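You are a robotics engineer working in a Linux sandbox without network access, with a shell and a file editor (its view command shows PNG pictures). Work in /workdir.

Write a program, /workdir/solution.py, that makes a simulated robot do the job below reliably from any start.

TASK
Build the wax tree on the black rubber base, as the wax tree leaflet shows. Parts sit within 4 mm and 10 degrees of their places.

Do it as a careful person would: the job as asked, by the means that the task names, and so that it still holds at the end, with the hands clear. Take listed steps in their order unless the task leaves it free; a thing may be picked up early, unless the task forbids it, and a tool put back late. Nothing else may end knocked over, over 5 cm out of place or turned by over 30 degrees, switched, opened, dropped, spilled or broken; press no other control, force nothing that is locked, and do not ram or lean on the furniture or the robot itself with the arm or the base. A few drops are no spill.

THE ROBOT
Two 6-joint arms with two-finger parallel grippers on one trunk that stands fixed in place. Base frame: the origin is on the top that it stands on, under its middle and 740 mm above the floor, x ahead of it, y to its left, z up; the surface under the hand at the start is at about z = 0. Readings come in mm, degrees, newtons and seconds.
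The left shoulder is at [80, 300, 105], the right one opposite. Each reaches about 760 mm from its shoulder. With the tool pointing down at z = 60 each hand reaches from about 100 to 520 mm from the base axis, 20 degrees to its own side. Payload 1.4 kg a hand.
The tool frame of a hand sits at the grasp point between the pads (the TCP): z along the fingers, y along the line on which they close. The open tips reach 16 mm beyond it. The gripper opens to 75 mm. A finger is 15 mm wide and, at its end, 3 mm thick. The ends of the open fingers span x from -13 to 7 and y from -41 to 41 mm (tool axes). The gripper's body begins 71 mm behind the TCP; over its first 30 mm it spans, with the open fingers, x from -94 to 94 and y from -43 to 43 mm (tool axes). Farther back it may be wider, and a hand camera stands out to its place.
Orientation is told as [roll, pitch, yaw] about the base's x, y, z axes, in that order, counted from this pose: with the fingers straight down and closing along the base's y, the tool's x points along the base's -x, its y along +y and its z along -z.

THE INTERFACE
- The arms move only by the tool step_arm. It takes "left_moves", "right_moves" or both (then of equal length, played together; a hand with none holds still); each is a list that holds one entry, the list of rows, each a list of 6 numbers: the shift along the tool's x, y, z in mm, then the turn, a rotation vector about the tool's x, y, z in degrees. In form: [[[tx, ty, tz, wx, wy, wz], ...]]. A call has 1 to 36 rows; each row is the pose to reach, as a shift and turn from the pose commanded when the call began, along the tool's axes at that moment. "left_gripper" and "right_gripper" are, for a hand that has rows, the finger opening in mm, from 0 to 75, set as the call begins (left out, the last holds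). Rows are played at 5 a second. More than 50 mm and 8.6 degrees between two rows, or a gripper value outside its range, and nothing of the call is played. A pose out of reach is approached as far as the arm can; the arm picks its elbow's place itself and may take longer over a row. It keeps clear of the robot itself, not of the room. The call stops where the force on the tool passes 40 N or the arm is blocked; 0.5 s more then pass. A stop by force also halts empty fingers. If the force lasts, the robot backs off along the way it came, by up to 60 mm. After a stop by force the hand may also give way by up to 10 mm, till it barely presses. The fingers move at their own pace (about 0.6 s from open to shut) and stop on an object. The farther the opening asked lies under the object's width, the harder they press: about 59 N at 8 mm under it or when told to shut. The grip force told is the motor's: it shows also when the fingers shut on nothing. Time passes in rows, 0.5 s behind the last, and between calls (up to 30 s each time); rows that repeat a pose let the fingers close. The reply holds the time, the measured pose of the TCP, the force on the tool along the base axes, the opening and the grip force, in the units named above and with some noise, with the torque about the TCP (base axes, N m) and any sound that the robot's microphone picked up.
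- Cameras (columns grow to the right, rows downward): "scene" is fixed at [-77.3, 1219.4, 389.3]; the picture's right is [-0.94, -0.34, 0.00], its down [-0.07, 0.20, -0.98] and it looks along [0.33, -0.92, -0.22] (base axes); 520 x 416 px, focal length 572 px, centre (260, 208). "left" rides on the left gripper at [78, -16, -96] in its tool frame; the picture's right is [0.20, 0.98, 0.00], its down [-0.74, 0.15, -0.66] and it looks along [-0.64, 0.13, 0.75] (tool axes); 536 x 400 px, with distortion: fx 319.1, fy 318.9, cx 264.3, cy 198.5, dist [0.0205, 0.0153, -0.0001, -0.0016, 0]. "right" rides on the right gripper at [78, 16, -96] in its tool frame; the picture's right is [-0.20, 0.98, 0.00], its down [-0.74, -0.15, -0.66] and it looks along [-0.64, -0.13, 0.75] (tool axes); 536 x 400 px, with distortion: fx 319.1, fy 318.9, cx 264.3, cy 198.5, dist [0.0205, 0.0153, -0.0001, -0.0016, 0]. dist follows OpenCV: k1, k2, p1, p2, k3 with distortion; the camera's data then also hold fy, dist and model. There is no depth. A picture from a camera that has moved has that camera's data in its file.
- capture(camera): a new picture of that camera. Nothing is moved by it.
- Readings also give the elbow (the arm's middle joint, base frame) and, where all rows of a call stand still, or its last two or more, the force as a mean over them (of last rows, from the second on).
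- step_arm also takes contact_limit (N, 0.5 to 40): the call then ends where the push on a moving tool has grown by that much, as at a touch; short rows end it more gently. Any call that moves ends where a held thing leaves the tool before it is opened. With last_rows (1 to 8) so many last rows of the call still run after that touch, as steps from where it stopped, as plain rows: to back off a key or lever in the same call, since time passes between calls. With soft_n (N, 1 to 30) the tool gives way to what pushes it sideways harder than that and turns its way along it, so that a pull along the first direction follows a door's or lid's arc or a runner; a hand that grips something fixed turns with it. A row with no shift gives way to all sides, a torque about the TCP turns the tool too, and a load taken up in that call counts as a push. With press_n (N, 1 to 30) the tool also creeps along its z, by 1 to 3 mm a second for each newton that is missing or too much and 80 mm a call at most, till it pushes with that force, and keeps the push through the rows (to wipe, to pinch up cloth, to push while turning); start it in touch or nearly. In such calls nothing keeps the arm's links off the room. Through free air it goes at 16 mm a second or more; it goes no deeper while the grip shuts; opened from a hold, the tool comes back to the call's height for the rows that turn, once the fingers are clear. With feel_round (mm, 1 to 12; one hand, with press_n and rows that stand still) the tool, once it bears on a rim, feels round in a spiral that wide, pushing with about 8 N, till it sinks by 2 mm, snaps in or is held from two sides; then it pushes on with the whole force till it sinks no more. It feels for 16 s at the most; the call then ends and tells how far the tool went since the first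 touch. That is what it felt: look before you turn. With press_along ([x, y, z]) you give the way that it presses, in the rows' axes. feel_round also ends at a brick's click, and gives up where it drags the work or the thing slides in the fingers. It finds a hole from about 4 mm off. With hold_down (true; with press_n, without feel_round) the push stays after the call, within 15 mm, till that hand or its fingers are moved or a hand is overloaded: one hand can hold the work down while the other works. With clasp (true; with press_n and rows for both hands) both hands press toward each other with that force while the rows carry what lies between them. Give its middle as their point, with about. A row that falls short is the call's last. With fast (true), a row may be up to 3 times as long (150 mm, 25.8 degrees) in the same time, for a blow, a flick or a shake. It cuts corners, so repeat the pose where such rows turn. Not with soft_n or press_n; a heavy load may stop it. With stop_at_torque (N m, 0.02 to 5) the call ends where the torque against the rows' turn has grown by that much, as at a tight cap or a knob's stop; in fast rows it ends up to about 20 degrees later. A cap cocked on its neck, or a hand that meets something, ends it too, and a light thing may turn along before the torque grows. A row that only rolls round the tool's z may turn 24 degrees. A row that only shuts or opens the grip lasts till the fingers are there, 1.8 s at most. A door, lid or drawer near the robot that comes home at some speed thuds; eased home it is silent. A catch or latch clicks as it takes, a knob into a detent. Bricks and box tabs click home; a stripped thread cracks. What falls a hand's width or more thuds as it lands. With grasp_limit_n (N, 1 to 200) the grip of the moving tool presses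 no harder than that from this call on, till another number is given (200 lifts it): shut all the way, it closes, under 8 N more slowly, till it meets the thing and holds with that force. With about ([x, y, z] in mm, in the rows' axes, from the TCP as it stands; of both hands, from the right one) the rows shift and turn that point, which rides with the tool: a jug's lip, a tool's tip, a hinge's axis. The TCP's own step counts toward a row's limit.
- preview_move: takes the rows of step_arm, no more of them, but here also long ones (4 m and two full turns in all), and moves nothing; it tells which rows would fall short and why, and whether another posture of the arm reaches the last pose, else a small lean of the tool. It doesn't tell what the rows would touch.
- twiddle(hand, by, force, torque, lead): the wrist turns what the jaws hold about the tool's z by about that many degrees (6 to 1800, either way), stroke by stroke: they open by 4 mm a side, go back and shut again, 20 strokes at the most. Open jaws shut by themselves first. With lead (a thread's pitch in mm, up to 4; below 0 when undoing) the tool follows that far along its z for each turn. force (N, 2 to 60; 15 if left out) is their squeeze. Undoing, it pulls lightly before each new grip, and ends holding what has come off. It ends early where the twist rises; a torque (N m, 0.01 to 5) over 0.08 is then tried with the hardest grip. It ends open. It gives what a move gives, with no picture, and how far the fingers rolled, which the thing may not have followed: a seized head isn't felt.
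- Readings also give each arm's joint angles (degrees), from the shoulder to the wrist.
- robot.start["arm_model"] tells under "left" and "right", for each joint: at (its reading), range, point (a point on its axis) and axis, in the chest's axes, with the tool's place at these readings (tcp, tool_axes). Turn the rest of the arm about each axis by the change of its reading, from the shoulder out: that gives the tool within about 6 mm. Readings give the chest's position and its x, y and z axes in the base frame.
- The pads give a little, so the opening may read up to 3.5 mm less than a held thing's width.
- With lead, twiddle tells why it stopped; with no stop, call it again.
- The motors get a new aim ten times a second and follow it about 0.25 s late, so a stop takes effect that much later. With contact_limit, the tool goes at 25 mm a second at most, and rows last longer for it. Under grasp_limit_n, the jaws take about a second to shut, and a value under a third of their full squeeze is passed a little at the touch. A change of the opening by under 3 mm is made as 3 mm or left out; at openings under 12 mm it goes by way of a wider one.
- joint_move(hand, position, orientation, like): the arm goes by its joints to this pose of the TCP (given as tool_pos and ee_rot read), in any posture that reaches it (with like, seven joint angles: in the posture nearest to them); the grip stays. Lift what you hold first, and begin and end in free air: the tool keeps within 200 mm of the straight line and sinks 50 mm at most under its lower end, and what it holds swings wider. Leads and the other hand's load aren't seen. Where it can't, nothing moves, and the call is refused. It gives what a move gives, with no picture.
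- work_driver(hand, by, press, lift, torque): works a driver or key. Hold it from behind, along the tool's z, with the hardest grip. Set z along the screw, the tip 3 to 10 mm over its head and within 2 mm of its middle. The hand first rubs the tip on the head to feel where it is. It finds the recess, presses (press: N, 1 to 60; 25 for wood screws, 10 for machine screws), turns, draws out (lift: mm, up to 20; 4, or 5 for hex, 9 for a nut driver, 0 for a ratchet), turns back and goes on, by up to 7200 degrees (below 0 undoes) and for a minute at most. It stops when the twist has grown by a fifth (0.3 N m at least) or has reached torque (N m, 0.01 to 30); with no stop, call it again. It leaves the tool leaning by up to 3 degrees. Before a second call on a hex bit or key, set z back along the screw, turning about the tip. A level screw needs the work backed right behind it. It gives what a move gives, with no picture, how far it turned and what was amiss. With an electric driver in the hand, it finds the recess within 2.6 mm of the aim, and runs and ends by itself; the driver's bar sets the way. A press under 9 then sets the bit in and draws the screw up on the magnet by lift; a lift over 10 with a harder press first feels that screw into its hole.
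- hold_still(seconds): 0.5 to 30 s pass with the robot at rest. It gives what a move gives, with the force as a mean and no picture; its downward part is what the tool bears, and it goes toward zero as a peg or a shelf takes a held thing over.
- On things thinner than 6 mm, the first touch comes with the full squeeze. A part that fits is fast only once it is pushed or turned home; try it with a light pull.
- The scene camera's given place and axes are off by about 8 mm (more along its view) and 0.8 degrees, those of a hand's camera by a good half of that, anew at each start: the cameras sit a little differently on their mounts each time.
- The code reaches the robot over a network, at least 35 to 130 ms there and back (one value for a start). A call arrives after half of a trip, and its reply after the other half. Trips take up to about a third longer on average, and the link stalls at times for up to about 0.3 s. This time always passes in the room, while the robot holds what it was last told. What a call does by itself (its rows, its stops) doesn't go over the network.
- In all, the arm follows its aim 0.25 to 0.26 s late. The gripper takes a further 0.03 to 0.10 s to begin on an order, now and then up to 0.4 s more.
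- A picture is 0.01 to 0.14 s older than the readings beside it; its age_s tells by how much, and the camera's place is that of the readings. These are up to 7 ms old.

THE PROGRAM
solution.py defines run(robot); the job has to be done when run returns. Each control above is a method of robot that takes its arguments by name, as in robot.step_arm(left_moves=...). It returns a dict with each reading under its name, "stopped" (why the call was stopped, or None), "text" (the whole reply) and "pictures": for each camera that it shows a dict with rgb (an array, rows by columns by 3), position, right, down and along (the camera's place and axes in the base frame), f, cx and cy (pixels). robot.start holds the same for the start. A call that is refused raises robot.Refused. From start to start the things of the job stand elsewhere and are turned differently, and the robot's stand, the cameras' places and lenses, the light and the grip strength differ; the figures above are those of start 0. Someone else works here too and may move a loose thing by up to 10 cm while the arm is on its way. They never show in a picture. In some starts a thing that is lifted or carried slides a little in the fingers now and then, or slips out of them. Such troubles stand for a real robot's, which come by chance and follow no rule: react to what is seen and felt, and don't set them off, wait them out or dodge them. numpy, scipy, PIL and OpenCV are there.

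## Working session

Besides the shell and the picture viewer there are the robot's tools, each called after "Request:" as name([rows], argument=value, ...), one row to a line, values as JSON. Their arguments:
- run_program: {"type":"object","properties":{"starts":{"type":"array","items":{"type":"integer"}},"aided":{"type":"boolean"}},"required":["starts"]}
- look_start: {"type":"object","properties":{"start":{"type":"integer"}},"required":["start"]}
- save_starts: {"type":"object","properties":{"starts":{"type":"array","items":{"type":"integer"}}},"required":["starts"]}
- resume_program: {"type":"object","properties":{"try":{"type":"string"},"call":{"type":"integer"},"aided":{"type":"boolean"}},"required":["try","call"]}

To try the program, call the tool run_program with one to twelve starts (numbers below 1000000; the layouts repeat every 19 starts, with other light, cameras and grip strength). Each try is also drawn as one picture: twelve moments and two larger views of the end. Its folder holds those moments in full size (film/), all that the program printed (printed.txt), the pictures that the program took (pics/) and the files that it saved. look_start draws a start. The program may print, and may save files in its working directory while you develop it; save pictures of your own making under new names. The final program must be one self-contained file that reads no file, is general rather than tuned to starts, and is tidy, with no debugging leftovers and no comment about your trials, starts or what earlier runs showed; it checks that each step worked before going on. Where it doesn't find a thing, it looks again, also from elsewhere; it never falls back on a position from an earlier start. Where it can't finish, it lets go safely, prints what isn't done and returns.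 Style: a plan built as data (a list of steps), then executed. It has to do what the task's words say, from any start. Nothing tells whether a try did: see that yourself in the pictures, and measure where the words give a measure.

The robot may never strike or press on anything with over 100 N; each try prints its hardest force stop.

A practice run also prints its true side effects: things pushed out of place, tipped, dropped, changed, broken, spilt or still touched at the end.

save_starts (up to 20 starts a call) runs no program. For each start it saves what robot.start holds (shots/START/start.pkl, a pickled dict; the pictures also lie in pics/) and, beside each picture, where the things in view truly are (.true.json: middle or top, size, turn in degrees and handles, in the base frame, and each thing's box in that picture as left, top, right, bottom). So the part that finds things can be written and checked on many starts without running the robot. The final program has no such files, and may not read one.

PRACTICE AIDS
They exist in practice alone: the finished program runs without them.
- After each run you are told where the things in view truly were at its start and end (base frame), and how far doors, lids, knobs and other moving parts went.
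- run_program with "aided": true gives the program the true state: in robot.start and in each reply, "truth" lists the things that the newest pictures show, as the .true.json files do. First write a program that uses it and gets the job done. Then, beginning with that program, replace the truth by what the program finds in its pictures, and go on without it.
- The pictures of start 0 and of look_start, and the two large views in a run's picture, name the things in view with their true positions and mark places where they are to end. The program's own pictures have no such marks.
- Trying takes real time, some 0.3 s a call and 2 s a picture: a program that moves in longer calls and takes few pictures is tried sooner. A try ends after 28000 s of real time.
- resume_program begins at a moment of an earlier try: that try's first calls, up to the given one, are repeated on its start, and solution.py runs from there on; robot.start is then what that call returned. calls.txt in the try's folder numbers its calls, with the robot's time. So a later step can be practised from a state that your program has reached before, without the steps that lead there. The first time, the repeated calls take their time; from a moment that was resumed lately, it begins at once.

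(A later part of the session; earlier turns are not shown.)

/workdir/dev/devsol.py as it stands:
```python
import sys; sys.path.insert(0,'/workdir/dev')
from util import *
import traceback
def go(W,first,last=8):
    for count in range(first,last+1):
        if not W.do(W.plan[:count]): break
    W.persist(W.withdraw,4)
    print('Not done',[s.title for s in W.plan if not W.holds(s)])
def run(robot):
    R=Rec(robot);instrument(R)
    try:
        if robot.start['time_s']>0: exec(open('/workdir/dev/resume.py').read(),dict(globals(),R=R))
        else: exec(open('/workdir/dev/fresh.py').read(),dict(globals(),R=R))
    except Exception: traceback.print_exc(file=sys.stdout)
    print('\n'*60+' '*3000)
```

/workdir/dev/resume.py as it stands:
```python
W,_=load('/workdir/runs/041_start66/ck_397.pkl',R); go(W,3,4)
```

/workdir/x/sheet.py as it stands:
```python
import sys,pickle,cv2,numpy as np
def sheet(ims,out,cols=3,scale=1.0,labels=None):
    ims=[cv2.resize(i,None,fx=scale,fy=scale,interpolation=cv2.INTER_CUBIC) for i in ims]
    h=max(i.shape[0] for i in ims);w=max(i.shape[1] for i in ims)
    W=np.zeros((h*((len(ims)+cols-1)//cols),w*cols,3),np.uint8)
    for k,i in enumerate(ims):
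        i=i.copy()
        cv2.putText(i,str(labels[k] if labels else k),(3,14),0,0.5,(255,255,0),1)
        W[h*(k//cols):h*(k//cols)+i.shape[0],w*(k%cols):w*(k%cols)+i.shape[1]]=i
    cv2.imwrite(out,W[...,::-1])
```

Request:
run_program(starts=[78,79,80,81,82,83,84,85,86,87,88,89], aided=false)

```text
start 78: the program ran to its end; ended at 1401 s after 1035 calls; force stops 0; side effects: none; picture: runs/045_start78/film.png
truly, at the start (base frame, mm): rubber sprue base middle [375.0, 365.0, 13.0], turned 49.0 degrees; wax sprue button middle [103.0, 146.0, 21.0], turned 23.0 degrees; wax runner wheel middle [120.0, 492.0, 29.0], turned 6.0 degrees; wax ring pattern middle [282.0, 132.0, 24.0], turned -83.0 degrees; wax ring pattern middle [327.0, 137.0, 24.0], turned -83.0 degrees; wax ring pattern middle [373.0, 143.0, 24.0], turned -83.0 degrees; wax ring pattern middle [419.0, 148.0, 24.0], turned -83.0 degrees; wax ring pattern middle [464.0, 153.0, 24.0], turned -83.0 degrees; wax runner wheel middle [295.0, 592.0, 29.0], turned -88.0 degrees; wax crescent pattern middle [276.0, 182.0, 20.0], turned -83.0 degrees; wax crescent pattern middle [322.0, 187.0, 20.0], turned -83.0 degrees; wax crescent pattern middle [367.0, 192.0, 20.0], turned -83.0 degrees; wax crescent pattern middle [413.0, 198.0, 20.0], turned -83.0 degrees; wax crescent pattern middle [459.0, 203.0, 20.0], turned -83.0 degrees; wax runner wheel middle [416.0, 628.0, 29.0], turned -83.0 degrees; wax drop pattern middle [283.0, 492.0, 24.0], turned -90.0 degrees
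truly, at the end (base frame, mm): rubber sprue base middle [375.0, 365.0, 13.0], turned 49.0 degrees; wax runner wheel middle [374.0, 362.0, 66.0], turned -22.0 degrees; wax ring pattern middle [364.0, 336.0, 60.0], turned -21.0 degrees; wax runner wheel middle [372.0, 365.0, 112.0], turned -93.0 degrees; wax crescent pattern middle [344.0, 367.0, 102.0], turned 89.0 degrees; wax crescent pattern middle [364.0, 336.0, 102.0], turned -20.0 degrees; wax runner wheel middle [372.0, 365.0, 158.0], turned -92.0 degrees; wax drop pattern middle [400.0, 346.0, 151.0], turned -127.0 degrees; wax drop pattern middle [365.0, 336.0, 151.0], turned -19.0 degrees; wax drop pattern middle [401.0, 382.0, 151.0], turned -55.0 degrees; wax drop pattern middle [344.0, 366.0, 151.0], turned 84.0 degrees; wax drop pattern middle [366.0, 395.0, 151.0], turned -164.0 degrees; wax star pattern middle [375.0, 365.0, 199.0], turned 14.0 degrees; copper hook middle [238.0, -290.0, 38.0], turned -90.0 degrees; copper hook middle [238.0, -230.0, 38.0], turned -90.0 degrees; hook block middle [225.0, -260.0, 10.0], turned -90.0 degrees
The wax tree stands as the leaflet shows it.

start 79: the program ran to its end; ended at 1072 s after 938 calls; force stops 0; side effects: none; picture: runs/045_start79/film.png
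truly, at the start (base frame, mm): rubber sprue base middle [374.0, -38.0, 13.0], turned -166.0 degrees; wax runner wheel middle [168.0, 272.0, 29.0], turned -138.0 degrees; wax ring pattern middle [209.0, -282.0, 24.0], turned -82.0 degrees; wax ring pattern middle [254.0, -275.0, 24.0], turned -82.0 degrees; wax ring pattern middle [300.0, -269.0, 24.0], turned -82.0 degrees; wax ring pattern middle [345.0, -262.0, 24.0], turned -82.0 degrees; wax ring pattern middle [391.0, -255.0, 24.0], turned -82.0 degrees; wax runner wheel middle [371.0, 263.0, 29.0], turned 75.0 degrees; wax crescent pattern middle [201.0, -233.0, 20.0], turned -82.0 degrees; wax crescent pattern middle [247.0, -226.0, 20.0], turned -82.0 degrees; wax crescent pattern middle [292.0, -219.0, 20.0], turned -82.0 degrees; wax crescent pattern middle [338.0, -212.0, 20.0], turned -82.0 degrees; wax crescent pattern middle [383.0, -206.0, 20.0], turned -82.0 degrees; wax runner wheel middle [535.0, 275.0, 29.0], turned -109.0 degrees; wax drop pattern middle [260.0, 85.0, 24.0], turned -92.0 degrees; wax drop pattern middle [306.0, 83.0, 24.0], turned -92.0 degrees
truly, at the end (base frame, mm): rubber sprue base middle [375.0, -38.0, 13.0], turned -166.0 degrees; wax sprue button middle [374.0, -37.0, 28.0], turned 142.0 degrees; wax runner wheel middle [374.0, -34.0, 158.0], turned 174.0 degrees; wax ring pattern middle [346.0, -24.0, 60.0], turned -115.0 degrees; wax ring pattern middle [406.0, -33.0, 60.0], turned 105.0 degrees; wax ring pattern middle [353.0, -60.0, 60.0], turned 135.0 degrees; wax ring pattern middle [389.0, -64.0, 60.0], turned 28.0 degrees; wax runner wheel middle [377.0, -36.0, 66.0], turned 101.0 degrees; wax crescent pattern middle [389.0, -64.0, 102.0], turned -151.0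 degrees; wax crescent pattern middle [404.0, -32.0, 102.0], turned -80.0 degrees; wax crescent pattern middle [353.0, -58.0, 102.0], turned 136.0 degrees; wax runner wheel middle [374.0, -34.0, 112.0], turned 172.0 degrees; wax drop pattern middle [389.0, -65.0, 151.0], turned -150.0 degrees; wax drop pattern middle [345.0, -25.0, 151.0], turned -115.0 degrees; wax drop pattern middle [403.0, -32.0, 151.0], turned -80.0 degrees; wax drop pattern middle [353.0, -60.0, 151.0], turned -42.0 degrees
The wax tree stands as the leaflet shows it.

start 80: the program ran to its end; ended at 1428 s after 1083 calls; force stops 0; side effects: none; picture: runs/045_start80/film.png
truly, at the start (base frame, mm): rubber sprue base middle [373.0, 230.0, 13.0], turned 76.0 degrees; wax sprue button middle [322.0, 585.0, 21.0], turned 32.0 degrees; wax runner wheel middle [32.0, 469.0, 29.0], turned -107.0 degrees; wax ring pattern middle [247.0, 29.0, 24.0], turned -82.0 degrees; wax ring pattern middle [293.0, 35.0, 24.0], turned -82.0 degrees; wax ring pattern middle [339.0, 42.0, 24.0], turned -82.0 degrees; wax ring pattern middle [384.0, 48.0, 24.0], turned -82.0 degrees; wax ring pattern middle [430.0, 54.0, 24.0], turned -82.0 degrees; wax runner wheel middle [312.0, 513.0, 29.0], turned -99.0 degrees; wax crescent pattern middle [286.0, 85.0, 20.0], turned -82.0 degrees; wax crescent pattern middle [332.0, 91.0, 20.0], turned -82.0 degrees; wax crescent pattern middle [423.0, 104.0, 20.0], turned -82.0 degrees; wax runner wheel middle [449.0, 561.0, 29.0], turned 12.0 degrees; wax drop pattern middle [165.0, 403.0, 24.0], turned -100.0 degrees; wax drop pattern middle [210.0, 395.0, 24.0], turned -100.0 degrees; wax drop pattern middle [255.0, 387.0, 24.0], turned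 -100.0 degrees
truly, at the end (base frame, mm): rubber sprue base middle [373.0, 230.0, 13.0], turned 76.0 degrees; wax runner wheel middle [375.0, 229.0, 112.0], turned 56.0 degrees; wax ring pattern middle [400.0, 216.0, 60.0], turned 62.0 degrees; wax ring pattern middle [397.0, 250.0, 60.0], turned -50.0 degrees; wax ring pattern middle [342.0, 228.0, 60.0], turned -86.0 degrees; wax ring pattern middle [361.0, 259.0, 60.0], turned 23.0 degrees; wax runner wheel middle [372.0, 233.0, 66.0], turned -158.0 degrees; wax crescent pattern middle [397.0, 250.0, 102.0], turned -51.0 degrees; wax crescent pattern middle [364.0, 201.0, 102.0], turned -15.0 degrees; wax crescent pattern middle [341.0, 229.0, 102.0], turned 94.0 degrees; wax crescent pattern middle [362.0, 260.0, 102.0], turned 20.0 degrees; wax runner wheel middle [372.0, 228.0, 158.0], turned -15.0 degrees; wax drop pattern middle [362.0, 261.0, 151.0], turned 24.0 degrees; wax drop pattern middle [365.0, 201.0, 151.0], turned 165.0 degrees; wax drop pattern middle [396.0, 250.0, 151.0], turned 128.0 degrees; wax drop pattern middle [342.0, 229.0, 151.0], turned 93.0 degrees
The wax tree stands as the leaflet shows it.

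start 81: the program ran to its end; ended at 1321 s after 1143 calls; force stops 0; side effects: none; picture: runs/045_start81/film.png
truly, at the start (base frame, mm): rubber sprue base middle [339.0, -26.0, 13.0], turned 97.0 degrees; wax sprue button middle [128.0, -169.0, 21.0], turned 70.0 degrees; wax runner wheel middle [152.0, 191.0, 29.0], turned 18.0 degrees; wax ring pattern middle [257.0, -242.0, 24.0], turned -90.0 degrees; wax ring pattern middle [303.0, -242.0, 24.0], turned -90.0 degrees; wax ring pattern middle [349.0, -242.0, 24.0], turned -90.0 degrees; wax ring pattern middle [395.0, -242.0, 24.0], turned -90.0 degrees; wax ring pattern middle [441.0, -243.0, 24.0], turned -90.0 degrees; wax runner wheel middle [285.0, 278.0, 29.0], turned -67.0 degrees; wax crescent pattern middle [258.0, -192.0, 20.0], turned -90.0 degrees; wax crescent pattern middle [304.0, -192.0, 20.0], turned -90.0 degrees; wax crescent pattern middle [350.0, -192.0, 20.0], turned -90.0 degrees; wax crescent pattern middle [396.0, -192.0, 20.0], turned -90.0 degrees; wax crescent pattern middle [442.0, -193.0, 20.0], turned -90.0 degrees; wax runner wheel middle [489.0, 296.0, 29.0], turned -104.0 degrees; wax drop pattern middle [249.0, 126.0, 24.0], turned -89.0 degrees
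truly, at the end (base frame, mm): rubber sprue base middle [339.0, -26.0, 13.0], turned 97.0 degrees; wax runner wheel middle [337.0, -28.0, 158.0], turned -35.0 degrees; wax ring pattern middle [337.0, 7.0, 60.0], turned 176.0 degrees; wax ring pattern middle [320.0, -50.0, 60.0], turned -39.0 degrees; wax ring pattern middle [307.0, -18.0, 60.0], turned -110.0 degrees; wax runner wheel middle [337.0, -28.0, 66.0], turned -35.0 degrees; wax crescent pattern middle [340.0, 6.0, 102.0], turned -177.0 degrees; wax crescent pattern middle [367.0, -15.0, 102.0], turned -72.0 degrees; wax crescent pattern middle [319.0, -52.0, 102.0], turned 143.0 degrees; wax crescent pattern middle [358.0, -50.0, 102.0], turned -140.0 degrees; wax crescent pattern middle [308.0, -17.0, 102.0], turned -109.0 degrees; wax runner wheel middle [338.0, -23.0, 112.0], turned -180.0 degrees; wax drop pattern middle [357.0, -50.0, 151.0], turned -142.0 degrees; wax drop pattern middle [369.0, -17.0, 151.0], turned -69.0 degrees; wax drop pattern middle [320.0, -52.0, 151.0], turned -37.0 degrees; wax drop pattern middle [308.0, -17.0, 151.0], turned -109.0 degrees
Trying again: stopped in row 11 (right hand): the held thing left the tool; the commanded pose is now the measured one.
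Trying again: the right arm has no free way.
Trying again: the right arm has no free way.
Trying again: the right arm has no free way.
Trying again: the right arm has no free way.
The wax tree stands as the leaflet shows it.

start 82: the program ran to its end; ended at 3019 s after 1721 calls; force stops 0; side effects: none; picture: runs/045_start82/film.png
truly, at the start (base frame, mm): rubber sprue base middle [356.0, 237.0, 13.0], turned -124.0 degrees; wax sprue button middle [228.0, 587.0, 21.0], turned -30.0 degrees; wax runner wheel middle [128.0, 481.0, 29.0], turned 130.0 degrees; wax ring pattern middle [170.0, 29.0, 24.0], turned -80.0 degrees; wax ring pattern middle [216.0, 37.0, 24.0], turned -80.0 degrees; wax ring pattern middle [261.0, 45.0, 24.0], turned -80.0 degrees; wax ring pattern middle [306.0, 53.0, 24.0], turned -80.0 degrees; wax ring pattern middle [352.0, 61.0, 24.0], turned -80.0 degrees; wax crescent pattern middle [162.0, 79.0, 20.0], turned -80.0 degrees; wax crescent pattern middle [207.0, 87.0, 20.0], turned -80.0 degrees; wax crescent pattern middle [253.0, 94.0, 20.0], turned -80.0 degrees; wax crescent pattern middle [298.0, 102.0, 20.0], turned -80.0 degrees; wax crescent pattern middle [343.0, 110.0, 20.0], turned -80.0 degrees; wax runner wheel middle [476.0, 535.0, 29.0], turned -129.0 degrees; wax drop pattern middle [319.0, 378.0, 24.0], turned -93.0 degrees; wax drop pattern middle [365.0, 375.0, 24.0], turned -93.0 degrees
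truly, at the end (base frame, mm): rubber sprue base middle [356.0, 237.0, 13.0], turned -124.0 degrees; wax runner wheel middle [358.0, 235.0, 66.0], turned 56.0 degrees; wax ring pattern middle [347.0, 207.0, 60.0], turned -13.0 degrees; wax ring pattern middle [381.0, 220.0, 60.0], turned 59.0 degrees; wax ring pattern middle [325.0, 236.0, 60.0], turned -88.0 degrees; wax runner wheel middle [358.0, 239.0, 112.0], turned 128.0 degrees; wax crescent pattern middle [347.0, 207.0, 102.0], turned -16.0 degrees; wax crescent pattern middle [381.0, 219.0, 102.0], turned 57.0 degrees; wax crescent pattern middle [324.0, 236.0, 102.0], turned -91.0 degrees; wax runner wheel middle [355.0, 240.0, 158.0], turned -160.0 degrees; wax drop pattern middle [382.0, 218.0, 151.0], turned -124.0 degrees; wax drop pattern middle [344.0, 267.0, 151.0], turned 22.0 degrees; wax drop pattern middle [348.0, 207.0, 151.0], turned -19.0 degrees; wax drop pattern middle [380.0, 256.0, 151.0], turned -55.0 degrees; wax star pattern middle [356.0, 237.0, 199.0], turned 163.0 degrees; copper hook middle [238.0, -330.0, 38.0], turned -90.0 degrees
Trying again: no way is seen to set the drops into the third wheel.
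Trying again: no way is seen to set the drops into the third wheel.
Trying again: no way is seen to set the drops into the third wheel.
Not done: set the drops into the third wheel.

start 83: the program ran to its end; ended at 1115 s after 1073 calls; force stops 0; side effects: none; picture: runs/045_start83/film.png
truly, at the start (base frame, mm): rubber sprue base middle [290.0, 70.0, 13.0], turned -90.0 degrees; wax runner wheel middle [215.0, 347.0, 29.0], turned 37.0 degrees; wax ring pattern middle [200.0, -142.0, 24.0], turned -72.0 degrees; wax ring pattern middle [244.0, -128.0, 24.0], turned -72.0 degrees; wax ring pattern middle [288.0, -114.0, 24.0], turned -72.0 degrees; wax runner wheel middle [476.0, 370.0, 29.0], turned -112.0 degrees; wax drop pattern middle [262.0, 222.0, 24.0], turned -100.0 degrees; wax drop pattern middle [307.0, 214.0, 24.0], turned -100.0 degrees; wax drop pattern middle [353.0, 207.0, 24.0], turned -100.0 degrees; wax drop pattern middle [398.0, 199.0, 24.0], turned -100.0 degrees; wax star pattern middle [328.0, 299.0, 24.0], turned -15.0 degrees; pronged bar middle [300.0, -330.0, 9.0], turned 0.0 degrees; pronged bar middle [300.0, -274.0, 9.0], turned 0.0 degrees; narrow pattern board middle [307.0, 214.0, 7.0], turned -100.0 degrees; pronged bar middle [300.0, -386.0, 9.0], turned 0.0 degrees; wide pattern board middle [280.0, -91.0, 7.0], turned -72.0 degrees
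truly, at the end (base frame, mm): rubber sprue base middle [290.0, 70.0, 13.0], turned -90.0 degrees; wax crescent pattern middle [320.0, 76.0, 102.0], turned -81.0 degrees; wax crescent pattern middle [304.0, 43.0, 102.0], turned -151.0 degrees; wax runner wheel middle [291.0, 73.0, 158.0], turned 169.0 degrees; wax drop pattern middle [267.0, 49.0, 151.0], turned -47.0 degrees; wax drop pattern middle [303.0, 42.0, 151.0], turned 25.0 degrees; wax drop pattern middle [322.0, 73.0, 151.0], turned -79.0 degrees; wax drop pattern middle [296.0, 101.0, 151.0], turned -9.0 degrees; wax star pattern middle [290.0, 70.0, 199.0], turned -48.0 degrees; pronged bar middle [300.0, -330.0, 9.0], turned 0.0 degrees; pronged bar middle [300.0, -274.0, 9.0], turned 0.0 degrees; pronged bar middle [300.0, -386.0, 9.0], turned 0.0 degrees; narrow pattern board middle [309.0, 214.0, 7.0], turned -100.0 degrees; wide pattern board middle [281.0, -90.0, 7.0], turned -72.0 degrees; sprue block middle [175.0, 70.0, 9.0], turned -90.0 degrees; hook block middle [175.0, -560.0, 10.0], turned -90.0 degrees
The wax tree stands as the leaflet shows it.

start 84: the program ran to its end; ended at 1391 s after 1091 calls; force stops 0; side effects: none; picture: runs/045_start84/film.png
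truly, at the start (base frame, mm): rubber sprue base middle [377.0, 256.0, 13.0], turned 135.0 degrees; wax sprue button middle [214.0, 349.0, 21.0], turned -143.0 degrees; wax runner wheel middle [358.0, 563.0, 29.0], turned -80.0 degrees; wax ring pattern middle [220.0, 48.0, 24.0], turned -101.0 degrees; wax ring pattern middle [265.0, 39.0, 24.0], turned -101.0 degrees; wax ring pattern middle [311.0, 31.0, 24.0], turned -101.0 degrees; wax runner wheel middle [140.0, 556.0, 29.0], turned -177.0 degrees; wax crescent pattern middle [184.0, 105.0, 20.0], turned -101.0 degrees; wax crescent pattern middle [229.0, 97.0, 20.0], turned -101.0 degrees; wax crescent pattern middle [275.0, 88.0, 20.0], turned -101.0 degrees; wax crescent pattern middle [320.0, 80.0, 20.0], turned -101.0 degrees; wax runner wheel middle [497.0, 541.0, 29.0], turned -14.0 degrees; wax drop pattern middle [260.0, 413.0, 24.0], turned -89.0 degrees; wax drop pattern middle [306.0, 414.0, 24.0], turned -89.0 degrees; wax drop pattern middle [352.0, 416.0, 24.0], turned -89.0 degrees; wax drop pattern middle [398.0, 417.0, 24.0], turned -89.0 degrees
truly, at the end (base frame, mm): rubber sprue base middle [377.0, 256.0, 13.0], turned 135.0 degrees; wax runner wheel middle [374.0, 259.0, 112.0], turned -156.0 degrees; wax ring pattern middle [345.0, 252.0, 60.0], turned -86.0 degrees; wax ring pattern middle [398.0, 279.0, 60.0], turned -51.0 degrees; wax ring pattern middle [404.0, 239.0, 60.0], turned 69.0 degrees; wax ring pattern middle [370.0, 225.0, 60.0], turned -11.0 degrees; wax ring pattern middle [361.0, 283.0, 60.0], turned 30.0 degrees; wax runner wheel middle [378.0, 258.0, 66.0], turned 133.0 degrees; wax crescent pattern middle [363.0, 284.0, 102.0], turned 25.0 degrees; wax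 crescent pattern middle [345.0, 252.0, 102.0], turned -85.0 degrees; wax crescent pattern middle [403.0, 241.0, 102.0], turned 61.0 degrees; wax crescent pattern middle [398.0, 277.0, 102.0], turned -47.0 degrees; wax crescent pattern middle [370.0, 226.0, 102.0], turned -13.0 degrees; wax runner wheel middle [373.0, 255.0, 158.0], turned -83.0 degrees; wax drop pattern middle [403.0, 241.0, 151.0], turned -118.0 degrees; wax drop pattern middle [345.0, 252.0, 151.0], turned 97.0 degrees
The wax tree stands as the leaflet shows it.

start 85: the program ran to its end; ended at 1336 s after 1024 calls; force stops 0; side effects: none; picture: runs/045_start85/film.png
truly, at the start (base frame, mm): rubber sprue base middle [349.0, 256.0, 13.0], turned 74.0 degrees; wax sprue button middle [271.0, 239.0, 9.0], turned -104.0 degrees; wax runner wheel middle [137.0, 475.0, 29.0], turned 146.0 degrees; wax ring pattern middle [271.0, 60.0, 24.0], turned -90.0 degrees; wax ring pattern middle [317.0, 60.0, 24.0], turned -90.0 degrees; wax ring pattern middle [363.0, 61.0, 24.0], turned -90.0 degrees; wax ring pattern middle [409.0, 61.0, 24.0], turned -90.0 degrees; wax ring pattern middle [455.0, 61.0, 24.0], turned -90.0 degrees; wax crescent pattern middle [271.0, 110.0, 20.0], turned -90.0 degrees; wax crescent pattern middle [317.0, 110.0, 20.0], turned -90.0 degrees; wax crescent pattern middle [363.0, 111.0, 20.0], turned -90.0 degrees; wax crescent pattern middle [409.0, 111.0, 20.0], turned -90.0 degrees; wax crescent pattern middle [455.0, 111.0, 20.0], turned -90.0 degrees; wax runner wheel middle [413.0, 585.0, 29.0], turned 151.0 degrees; wax drop pattern middle [248.0, 388.0, 24.0], turned -83.0 degrees; wax drop pattern middle [294.0, 393.0, 24.0],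 turned -83.0 degrees
truly, at the end (base frame, mm): rubber sprue base middle [349.0, 256.0, 13.0], turned 74.0 degrees; wax runner wheel middle [349.0, 259.0, 112.0], turned 174.0 degrees; wax ring pattern middle [379.0, 263.0, 60.0], turned -81.0 degrees; wax ring pattern middle [353.0, 287.0, 60.0], turned -5.0 degrees; wax ring pattern middle [364.0, 229.0, 60.0], turned 32.0 degrees; wax ring pattern middle [328.0, 233.0, 60.0], turned -42.0 degrees; wax ring pattern middle [321.0, 269.0, 60.0], turned 66.0 degrees; wax runner wheel middle [346.0, 258.0, 66.0], turned -114.0 degrees; wax crescent pattern middle [379.0, 263.0, 102.0], turned -79.0 degrees; wax crescent pattern middle [320.0, 269.0, 102.0], turned 66.0 degrees; wax crescent pattern middle [328.0, 233.0, 102.0], turned -42.0 degrees; wax crescent pattern middle [366.0, 230.0, 102.0], turned 26.0 degrees; wax crescent pattern middle [352.0, 287.0, 102.0], turned -8.0 degrees; wax runner wheel middle [352.0, 257.0, 158.0], turned 101.0 degrees; wax drop pattern middle [379.0, 262.0, 151.0], turned 103.0 degrees; wax drop pattern middle [351.0, 287.0, 151.0], turned -9.0 degrees
The wax tree stands as the leaflet shows it.

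start 86: the program ran to its end; ended at 1031 s after 913 calls; force stops 0; side effects: none; picture: runs/045_start86/film.png
truly, at the start (base frame, mm): rubber sprue base middle [424.0, -14.0, 13.0], turned 165.0 degrees; wax sprue button middle [128.0, -64.0, 21.0], turned -172.0 degrees; wax runner wheel middle [215.0, 311.0, 29.0], turned 51.0 degrees; wax ring pattern middle [256.0, -217.0, 24.0], turned -87.0 degrees; wax ring pattern middle [302.0, -215.0, 24.0], turned -87.0 degrees; wax ring pattern middle [348.0, -213.0, 24.0], turned -87.0 degrees; wax ring pattern middle [394.0, -211.0, 24.0], turned -87.0 degrees; wax ring pattern middle [440.0, -208.0, 24.0], turned -87.0 degrees; wax runner wheel middle [176.0, 154.0, 29.0], turned -105.0 degrees; wax crescent pattern middle [254.0, -167.0, 20.0], turned -87.0 degrees; wax crescent pattern middle [300.0, -165.0, 20.0], turned -87.0 degrees; wax crescent pattern middle [346.0, -163.0, 20.0], turned -87.0 degrees; wax crescent pattern middle [391.0, -161.0, 20.0], turned -87.0 degrees; wax crescent pattern middle [437.0, -159.0, 20.0], turned -87.0 degrees; wax runner wheel middle [304.0, 30.0, 29.0], turned 98.0 degrees; wax drop pattern middle [286.0, 183.0, 24.0], turned -100.0 degrees
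truly, at the end (base frame, mm): rubber sprue base middle [424.0, -14.0, 13.0], turned 165.0 degrees; wax runner wheel middle [427.0, -14.0, 158.0], turned 105.0 degrees; wax ring pattern middle [425.0, 16.0, 60.0], turned 174.0 degrees; wax ring pattern middle [396.0, -2.0, 60.0], turned -112.0 degrees; wax runner wheel middle [422.0, -16.0, 112.0], turned -40.0 degrees; wax crescent pattern middle [404.0, -37.0, 102.0], turned 138.0 degrees; wax crescent pattern middle [454.0, -7.0, 102.0], turned -76.0 degrees; wax crescent pattern middle [426.0, 17.0, 102.0], turned 177.0 degrees; wax crescent pattern middle [440.0, -40.0, 102.0], turned -149.0 degrees; wax crescent pattern middle [396.0, -2.0, 102.0], turned -111.0 degrees; wax runner wheel middle [427.0, -13.0, 66.0], turned 103.0 degrees; wax drop pattern middle [455.0, -8.0, 151.0], turned -73.0 degrees; wax drop pattern middle [441.0, -40.0, 151.0], turned -145.0 degrees; wax drop pattern middle [394.0, -2.0, 151.0], turned -109.0 degrees; wax drop pattern middle [406.0, -40.0, 151.0], turned -39.0 degrees; wax drop pattern middle [424.0, 18.0, 151.0], turned -5.0 degrees
The wax tree stands as the leaflet shows it.

start 87: the program ran to its end; ended at 1208 s after 1094 calls; force stops 0; side effects: none; picture: runs/045_start87/film.png
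truly, at the start (base frame, mm): rubber sprue base middle [334.0, -17.0, 13.0], turned 18.0 degrees; wax sprue button middle [122.0, -23.0, 21.0], turned -92.0 degrees; wax runner wheel middle [100.0, 132.0, 29.0], turned 34.0 degrees; wax ring pattern middle [208.0, -306.0, 24.0], turned -67.0 degrees; wax ring pattern middle [250.0, -288.0, 24.0], turned -67.0 degrees; wax ring pattern middle [293.0, -270.0, 24.0], turned -67.0 degrees; wax ring pattern middle [335.0, -253.0, 24.0], turned -67.0 degrees; wax ring pattern middle [378.0, -235.0, 24.0], turned -67.0 degrees; wax runner wheel middle [281.0, 264.0, 29.0], turned 96.0 degrees; wax crescent pattern middle [189.0, -260.0, 20.0], turned -67.0 degrees; wax crescent pattern middle [231.0, -242.0, 20.0], turned -67.0 degrees; wax crescent pattern middle [274.0, -224.0, 20.0], turned -67.0 degrees; wax crescent pattern middle [316.0, -207.0, 20.0], turned -67.0 degrees; wax crescent pattern middle [358.0, -189.0, 20.0], turned -67.0 degrees; wax runner wheel middle [407.0, 283.0, 29.0], turned 159.0 degrees; wax drop pattern middle [258.0, 100.0, 24.0], turned -90.0 degrees
truly, at the end (base frame, mm): rubber sprue base middle [334.0, -17.0, 13.0], turned 18.0 degrees; wax runner wheel middle [337.0, -16.0, 158.0], turned 110.0 degrees; wax crescent pattern middle [334.0, 14.0, 102.0], turned 3.0 degrees; wax crescent pattern middle [353.0, -41.0, 102.0], turned 37.0 degrees; wax crescent pattern middle [362.0, -6.0, 102.0], turned 111.0 degrees; wax crescent pattern middle [316.0, -42.0, 102.0], turned -37.0 degrees; wax crescent pattern middle [303.0, -8.0, 102.0], turned -106.0 degrees; wax runner wheel middle [336.0, -15.0, 112.0], turned 110.0 degrees; wax drop pattern middle [363.0, -7.0, 151.0],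 turned -69.0 degrees; wax drop pattern middle [317.0, -43.0, 151.0], turned -35.0 degrees; wax drop pattern middle [303.0, -10.0, 151.0], turned -105.0 degrees; wax drop pattern middle [333.0, 14.0, 151.0], turned 2.0 degrees; wax star pattern middle [334.0, -17.0, 199.0], turned -142.0 degrees; wide pattern board middle [284.0, -247.0, 7.0], turned -67.0 degrees; pronged bar middle [350.0, -374.0, 9.0], turned 0.0 degrees; pronged bar middle [350.0, -430.0, 9.0], turned 0.0 degrees
Trying again: stopped in row 7 (left hand): the held thing left the tool; the commanded pose is now the measured one.
The wax tree stands as the leaflet shows it.

start 88: the program ran to its end; ended at 1105 s after 932 calls; force stops 0; side effects: none; picture: runs/045_start88/film.png
truly, at the start (base frame, mm): rubber sprue base middle [343.0, -28.0, 13.0], turned -34.0 degrees; wax sprue button middle [463.0, -49.0, 21.0], turned 102.0 degrees; wax runner wheel middle [80.0, 148.0, 29.0], turned 94.0 degrees; wax ring pattern middle [215.0, -285.0, 24.0], turned -66.0 degrees; wax ring pattern middle [257.0, -266.0, 24.0], turned -66.0 degrees; wax ring pattern middle [299.0, -247.0, 24.0], turned -66.0 degrees; wax ring pattern middle [341.0, -228.0, 24.0], turned -66.0 degrees; wax ring pattern middle [383.0, -209.0, 24.0], turned -66.0 degrees; wax runner wheel middle [323.0, 281.0, 29.0], turned 12.0 degrees; wax crescent pattern middle [195.0, -239.0, 20.0], turned -66.0 degrees; wax crescent pattern middle [237.0, -220.0, 20.0], turned -66.0 degrees; wax crescent pattern middle [278.0, -201.0, 20.0], turned -66.0 degrees; wax crescent pattern middle [320.0, -182.0, 20.0], turned -66.0 degrees; wax crescent pattern middle [362.0, -163.0, 20.0], turned -66.0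 degrees; wax runner wheel middle [580.0, 247.0, 29.0], turned -88.0 degrees; wax drop pattern middle [411.0, 147.0, 24.0], turned -87.0 degrees
truly, at the end (base frame, mm): rubber sprue base middle [343.0, -28.0, 13.0], turned -34.0 degrees; wax runner wheel middle [345.0, -31.0, 112.0], turned 34.0 degrees; wax runner wheel middle [340.0, -27.0, 66.0], turned -109.0 degrees; wax crescent pattern middle [343.0, 2.0, 102.0], turned 0.0 degrees; wax crescent pattern middle [373.0, -20.0, 102.0], turned 107.0 degrees; wax runner wheel middle [340.0, -28.0, 158.0], turned -110.0 degrees; wax drop pattern middle [362.0, -54.0, 151.0], turned -148.0 degrees; wax drop pattern middle [374.0, -21.0, 151.0], turned -74.0 degrees; wax drop pattern middle [313.0, -20.0, 151.0], turned -111.0 degrees; wax drop pattern middle [325.0, -52.0, 151.0], turned -38.0 degrees; wax drop pattern middle [343.0, 1.0, 151.0], turned 3.0 degrees; wax star pattern middle [343.0, -29.0, 199.0], turned -144.0 degrees; wide pattern board middle [290.0, -223.0, 7.0], turned -66.0 degrees; pronged bar middle [350.0, -374.0, 9.0], turned 0.0 degrees; pronged bar middle [350.0, -430.0, 9.0], turned 0.0 degrees; narrow pattern board middle [321.0, 143.0, 7.0], turned -87.0 degrees
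Trying again: the drop is not where it should be.
The wax tree stands as the leaflet shows it.

start 89: the program ran to its end; ended at 1184 s after 1007 calls; force stops 0; side effects: none; picture: runs/045_start89/film.png
truly, at the start (base frame, mm): rubber sprue base middle [349.0, 88.0, 13.0], turned -100.0 degrees; wax sprue button middle [191.0, -34.0, 21.0], turned -41.0 degrees; wax runner wheel middle [140.0, 201.0, 29.0], turned -47.0 degrees; wax ring pattern middle [136.0, -158.0, 24.0], turned -87.0 degrees; wax ring pattern middle [182.0, -155.0, 24.0], turned -87.0 degrees; wax ring pattern middle [228.0, -153.0, 24.0], turned -87.0 degrees; wax ring pattern middle [274.0, -150.0, 24.0], turned -87.0 degrees; wax ring pattern middle [320.0, -148.0, 24.0], turned -87.0 degrees; wax runner wheel middle [232.0, 328.0, 29.0], turned 63.0 degrees; wax crescent pattern middle [179.0, -105.0, 20.0], turned -87.0 degrees; wax crescent pattern middle [225.0, -103.0, 20.0], turned -87.0 degrees; wax crescent pattern middle [271.0, -101.0, 20.0], turned -87.0 degrees; wax crescent pattern middle [317.0, -98.0, 20.0], turned -87.0 degrees; wax runner wheel middle [384.0, 316.0, 29.0], turned 95.0 degrees; wax drop pattern middle [350.0, 201.0, 24.0], turned -87.0 degrees; wax drop pattern middle [395.0, 203.0, 24.0], turned -87.0 degrees
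truly, at the end (base frame, mm): rubber sprue base middle [349.0, 88.0, 13.0], turned -100.0 degrees; wax runner wheel middle [346.0, 87.0, 158.0], turned -67.0 degrees; wax ring pattern middle [320.0, 78.0, 60.0], turned -72.0 degrees; wax runner wheel middle [346.0, 87.0, 66.0], turned -67.0 degrees; wax crescent pattern middle [319.0, 76.0, 102.0], turned -65.0 degrees; wax runner wheel middle [352.0, 87.0, 112.0], turned 77.0 degrees; wax drop pattern middle [378.0, 81.0, 151.0], turned -104.0 degrees; wax drop pattern middle [351.0, 57.0, 151.0], turned 5.0 degrees; wax drop pattern middle [365.0, 115.0, 151.0], turned -33.0 degrees; wax drop pattern middle [320.0, 76.0, 151.0], turned -67.0 degrees; wax star pattern middle [349.0, 88.0, 199.0], turned 149.0 degrees; pronged bar middle [350.0, -330.0, 9.0], turned 0.0 degrees; pronged bar middle [350.0, -274.0, 9.0], turned 0.0 degrees; pronged bar middle [350.0, -386.0, 9.0], turned 0.0 degrees; wide pattern board middle [227.0, -128.0, 7.0], turned -87.0 degrees; narrow pattern board middle [352.0, 201.0, 7.0], turned -87.0 degrees
The wax tree stands as the leaflet shows it.
```

View /workdir/runs/045_start82/film.png

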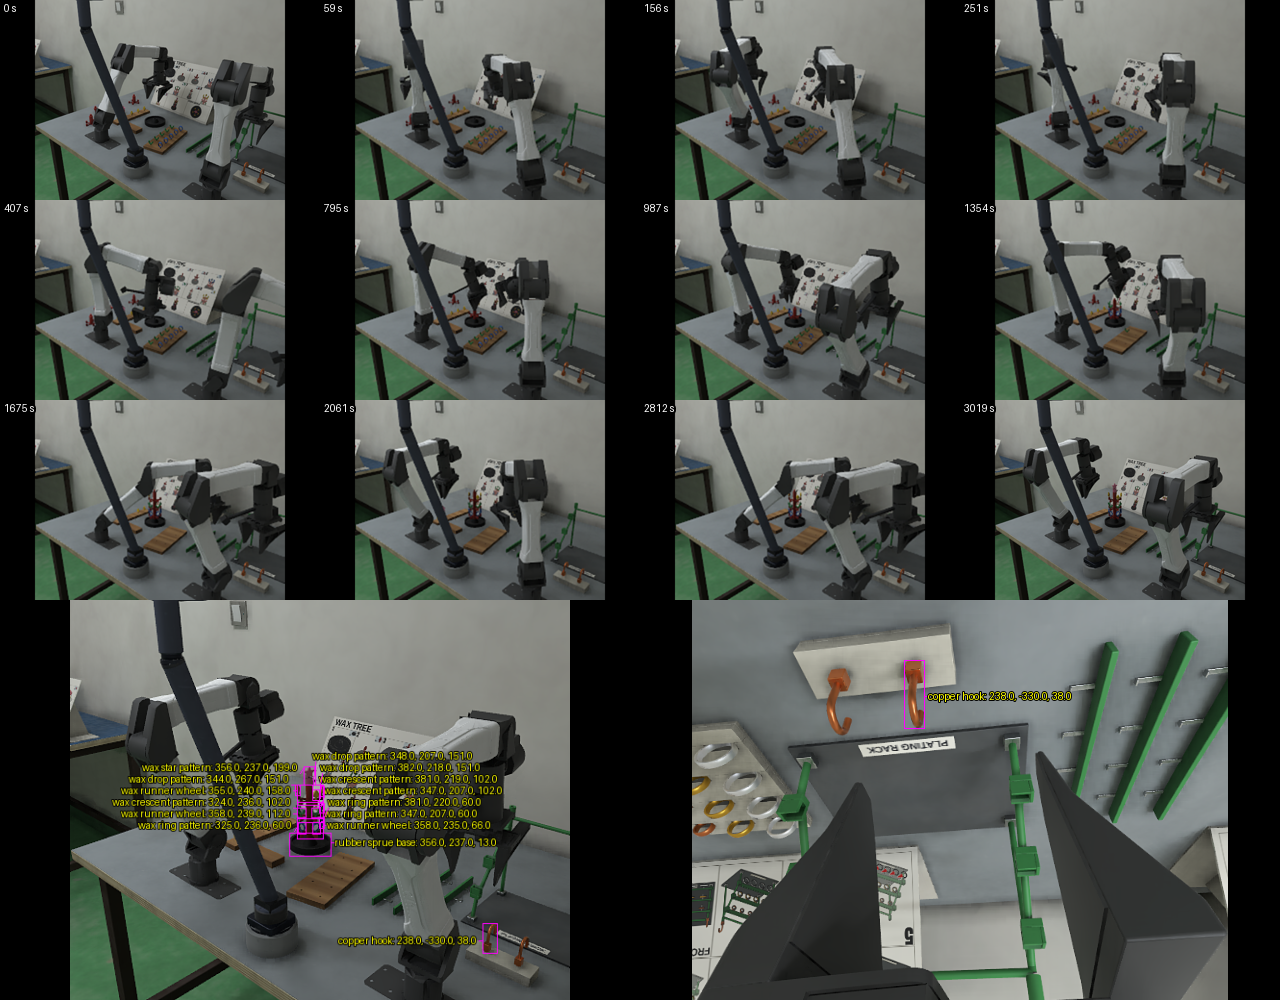

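```bash
cd /workdir; ls runs/045_start82 runs/045_start82/film; ls runs/045_start82/pics | wc -l; ls runs/045_start82/pics | tail -5; tail -5 runs/045_start82/calls.txt; cat dev/sh.py
```

```text
runs/045_start82:
calls.txt
film
film.png
pics
printed.txt
solution.py

runs/045_start82/film:
00_0s.png
01_59s.png
02_156s.png
03_251s.png
04_407s.png
05_795s.png
06_987s.png
07_1354s.png
08_1675s.png
09_2061s.png
10_2812s.png
11_3019s.png
1654
993_left.png
995_left.json
995_left.png
999_left.json
999_left.png
1717 3009.8 s step_arm
1718 3012.8 s step_arm
1719 3014.6 s step_arm
1720 3017.4 s step_arm
1721 3018.9 s step_arm
import sys,glob,cv2
sys.path.insert(0,'/workdir/x')
from sheet import sheet
# usage: sh.py run:start cols scale n1 n2 ... (or a-b)
r,s=(sys.argv[1].split(':')+['*'])[:2]
run=glob.glob(f'/workdir/runs/{int(r):03d}_start{s}')[0]
allf={int(f.split('/o_')[1][:4]):f for f in glob.glob(run+'/o_*')}
ns=[]
for a in sys.argv[4:]:
    lo,hi=(a.split('-')*2)[:2];ns+=[n for n in sorted(allf) if int(lo)<=n<=int(hi)]
sheet([cv2.imread(allf[n])[...,::-1] for n in ns],'/workdir/v/a.png',int(sys.argv[2]),float(sys.argv[3]),[str(n) for n in ns])
```

```bash
cd /workdir; cat > dev/pp.py <<'E'
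import sys,glob,cv2
sys.path.insert(0,'/workdir/x')
from sheet import sheet
# usage: pp.py run:start cols scale a-b[:step] ...
r,s=sys.argv[1].split(':')
run=glob.glob(f'/workdir/runs/{int(r):03d}_start{s}')[0]
allf={(int(f.split('/')[-1].split('_')[0]),f.split('_')[-1][:-4]):f for f in glob.glob(run+'/pics/*.png')}
ns=[]
for a in sys.argv[4:]:
    a,st=(a.split(':')+['1'])[:2]
    lo,hi=(a.split('-')*2)[:2];ns+=[n for n in sorted(allf) if int(lo)<=n[0]<=int(hi)][::int(st)]
sheet([cv2.resize(cv2.imread(allf[n])[...,::-1],(536,400)) for n in ns],'/workdir/v/a.png',int(sys.argv[2]),float(sys.argv[3]),[str(n) for n in ns])
E
python3 dev/pp.py 45:82 5 0.6 0-60
```

```text
(no output)
```

View /workdir/v/a.png

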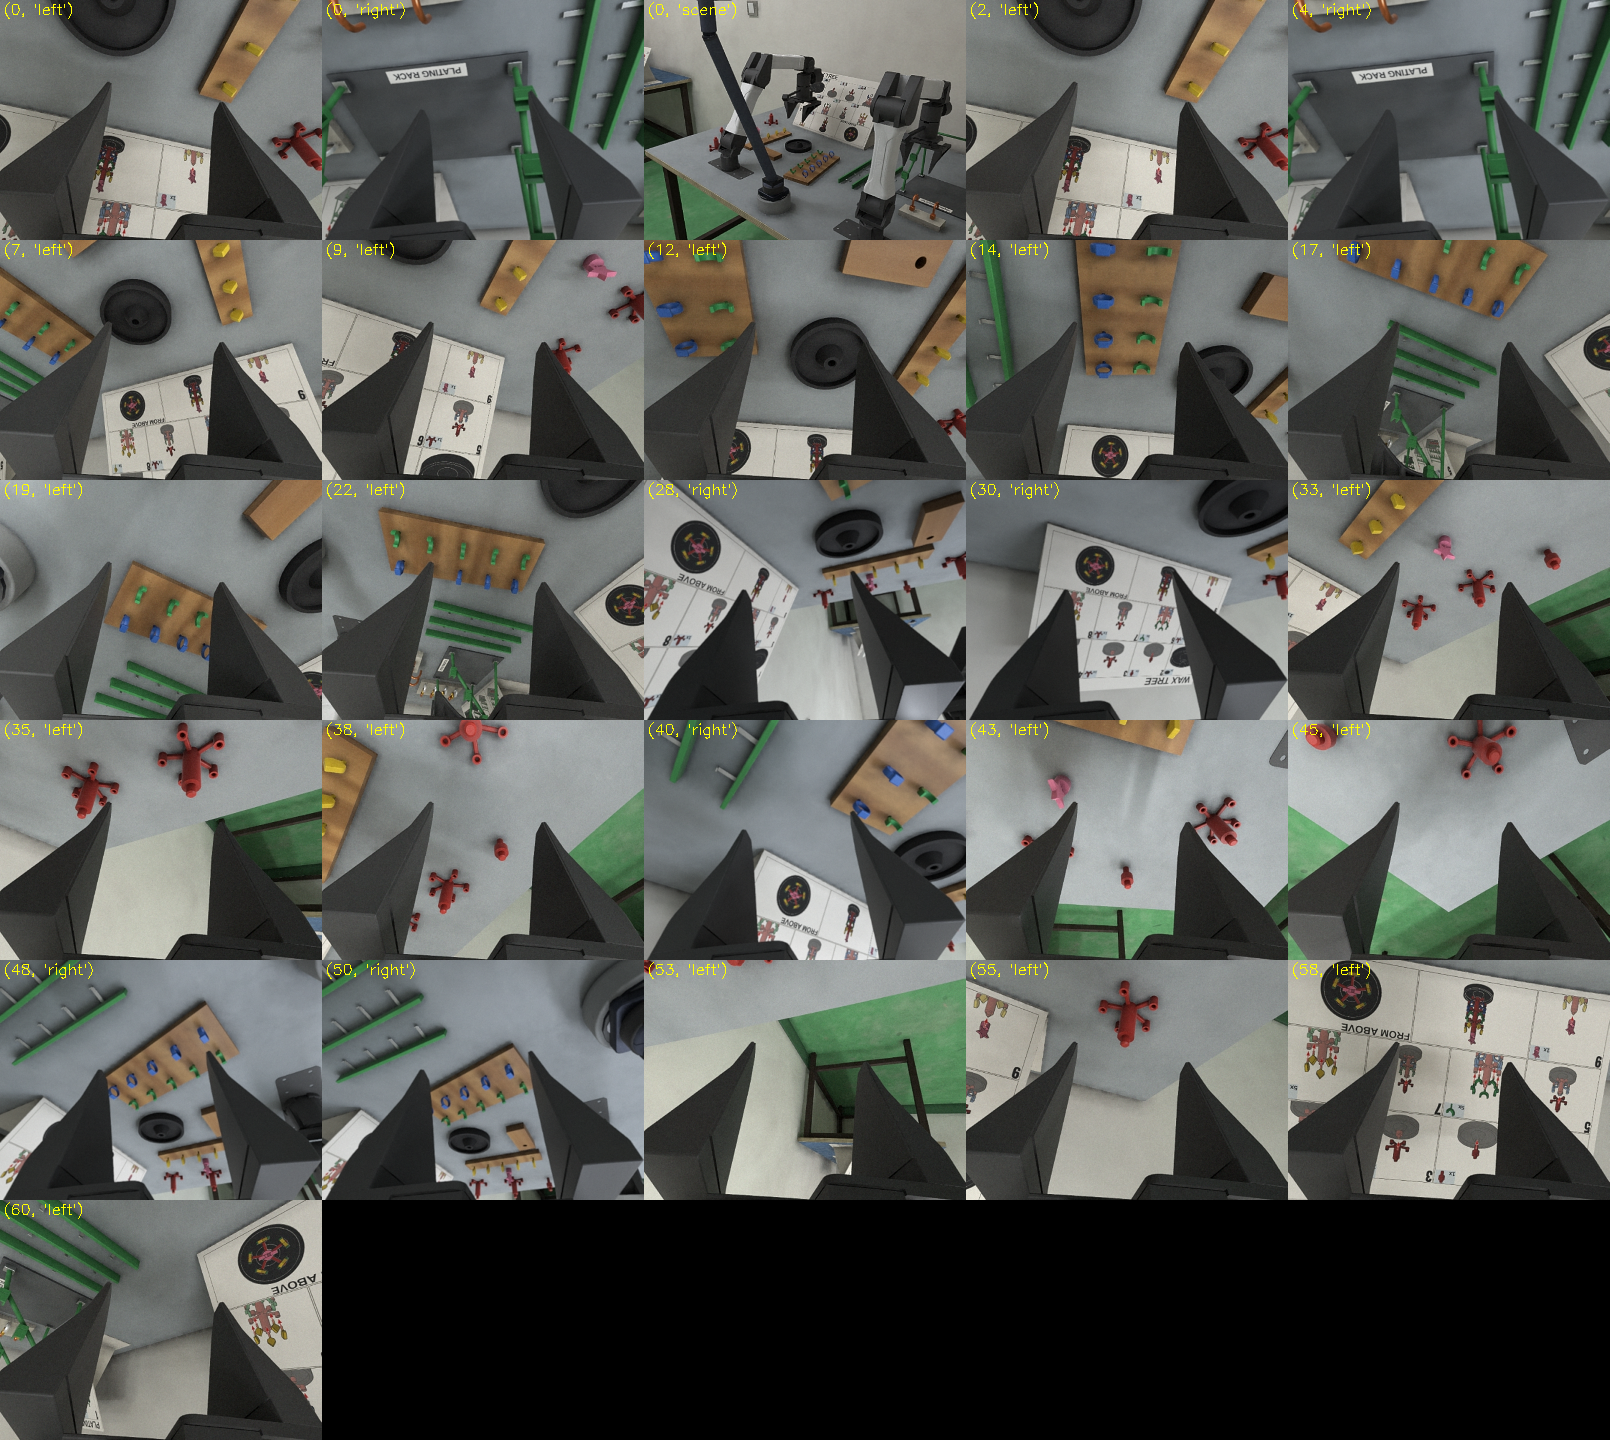

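```bash
cd /workdir; python3 dev/pp.py 45:82 5 0.6 1640-1721:2; cp dev/devsol.py solution.py; cat dev/fresh.py
```

```text
wax.run(R)
```

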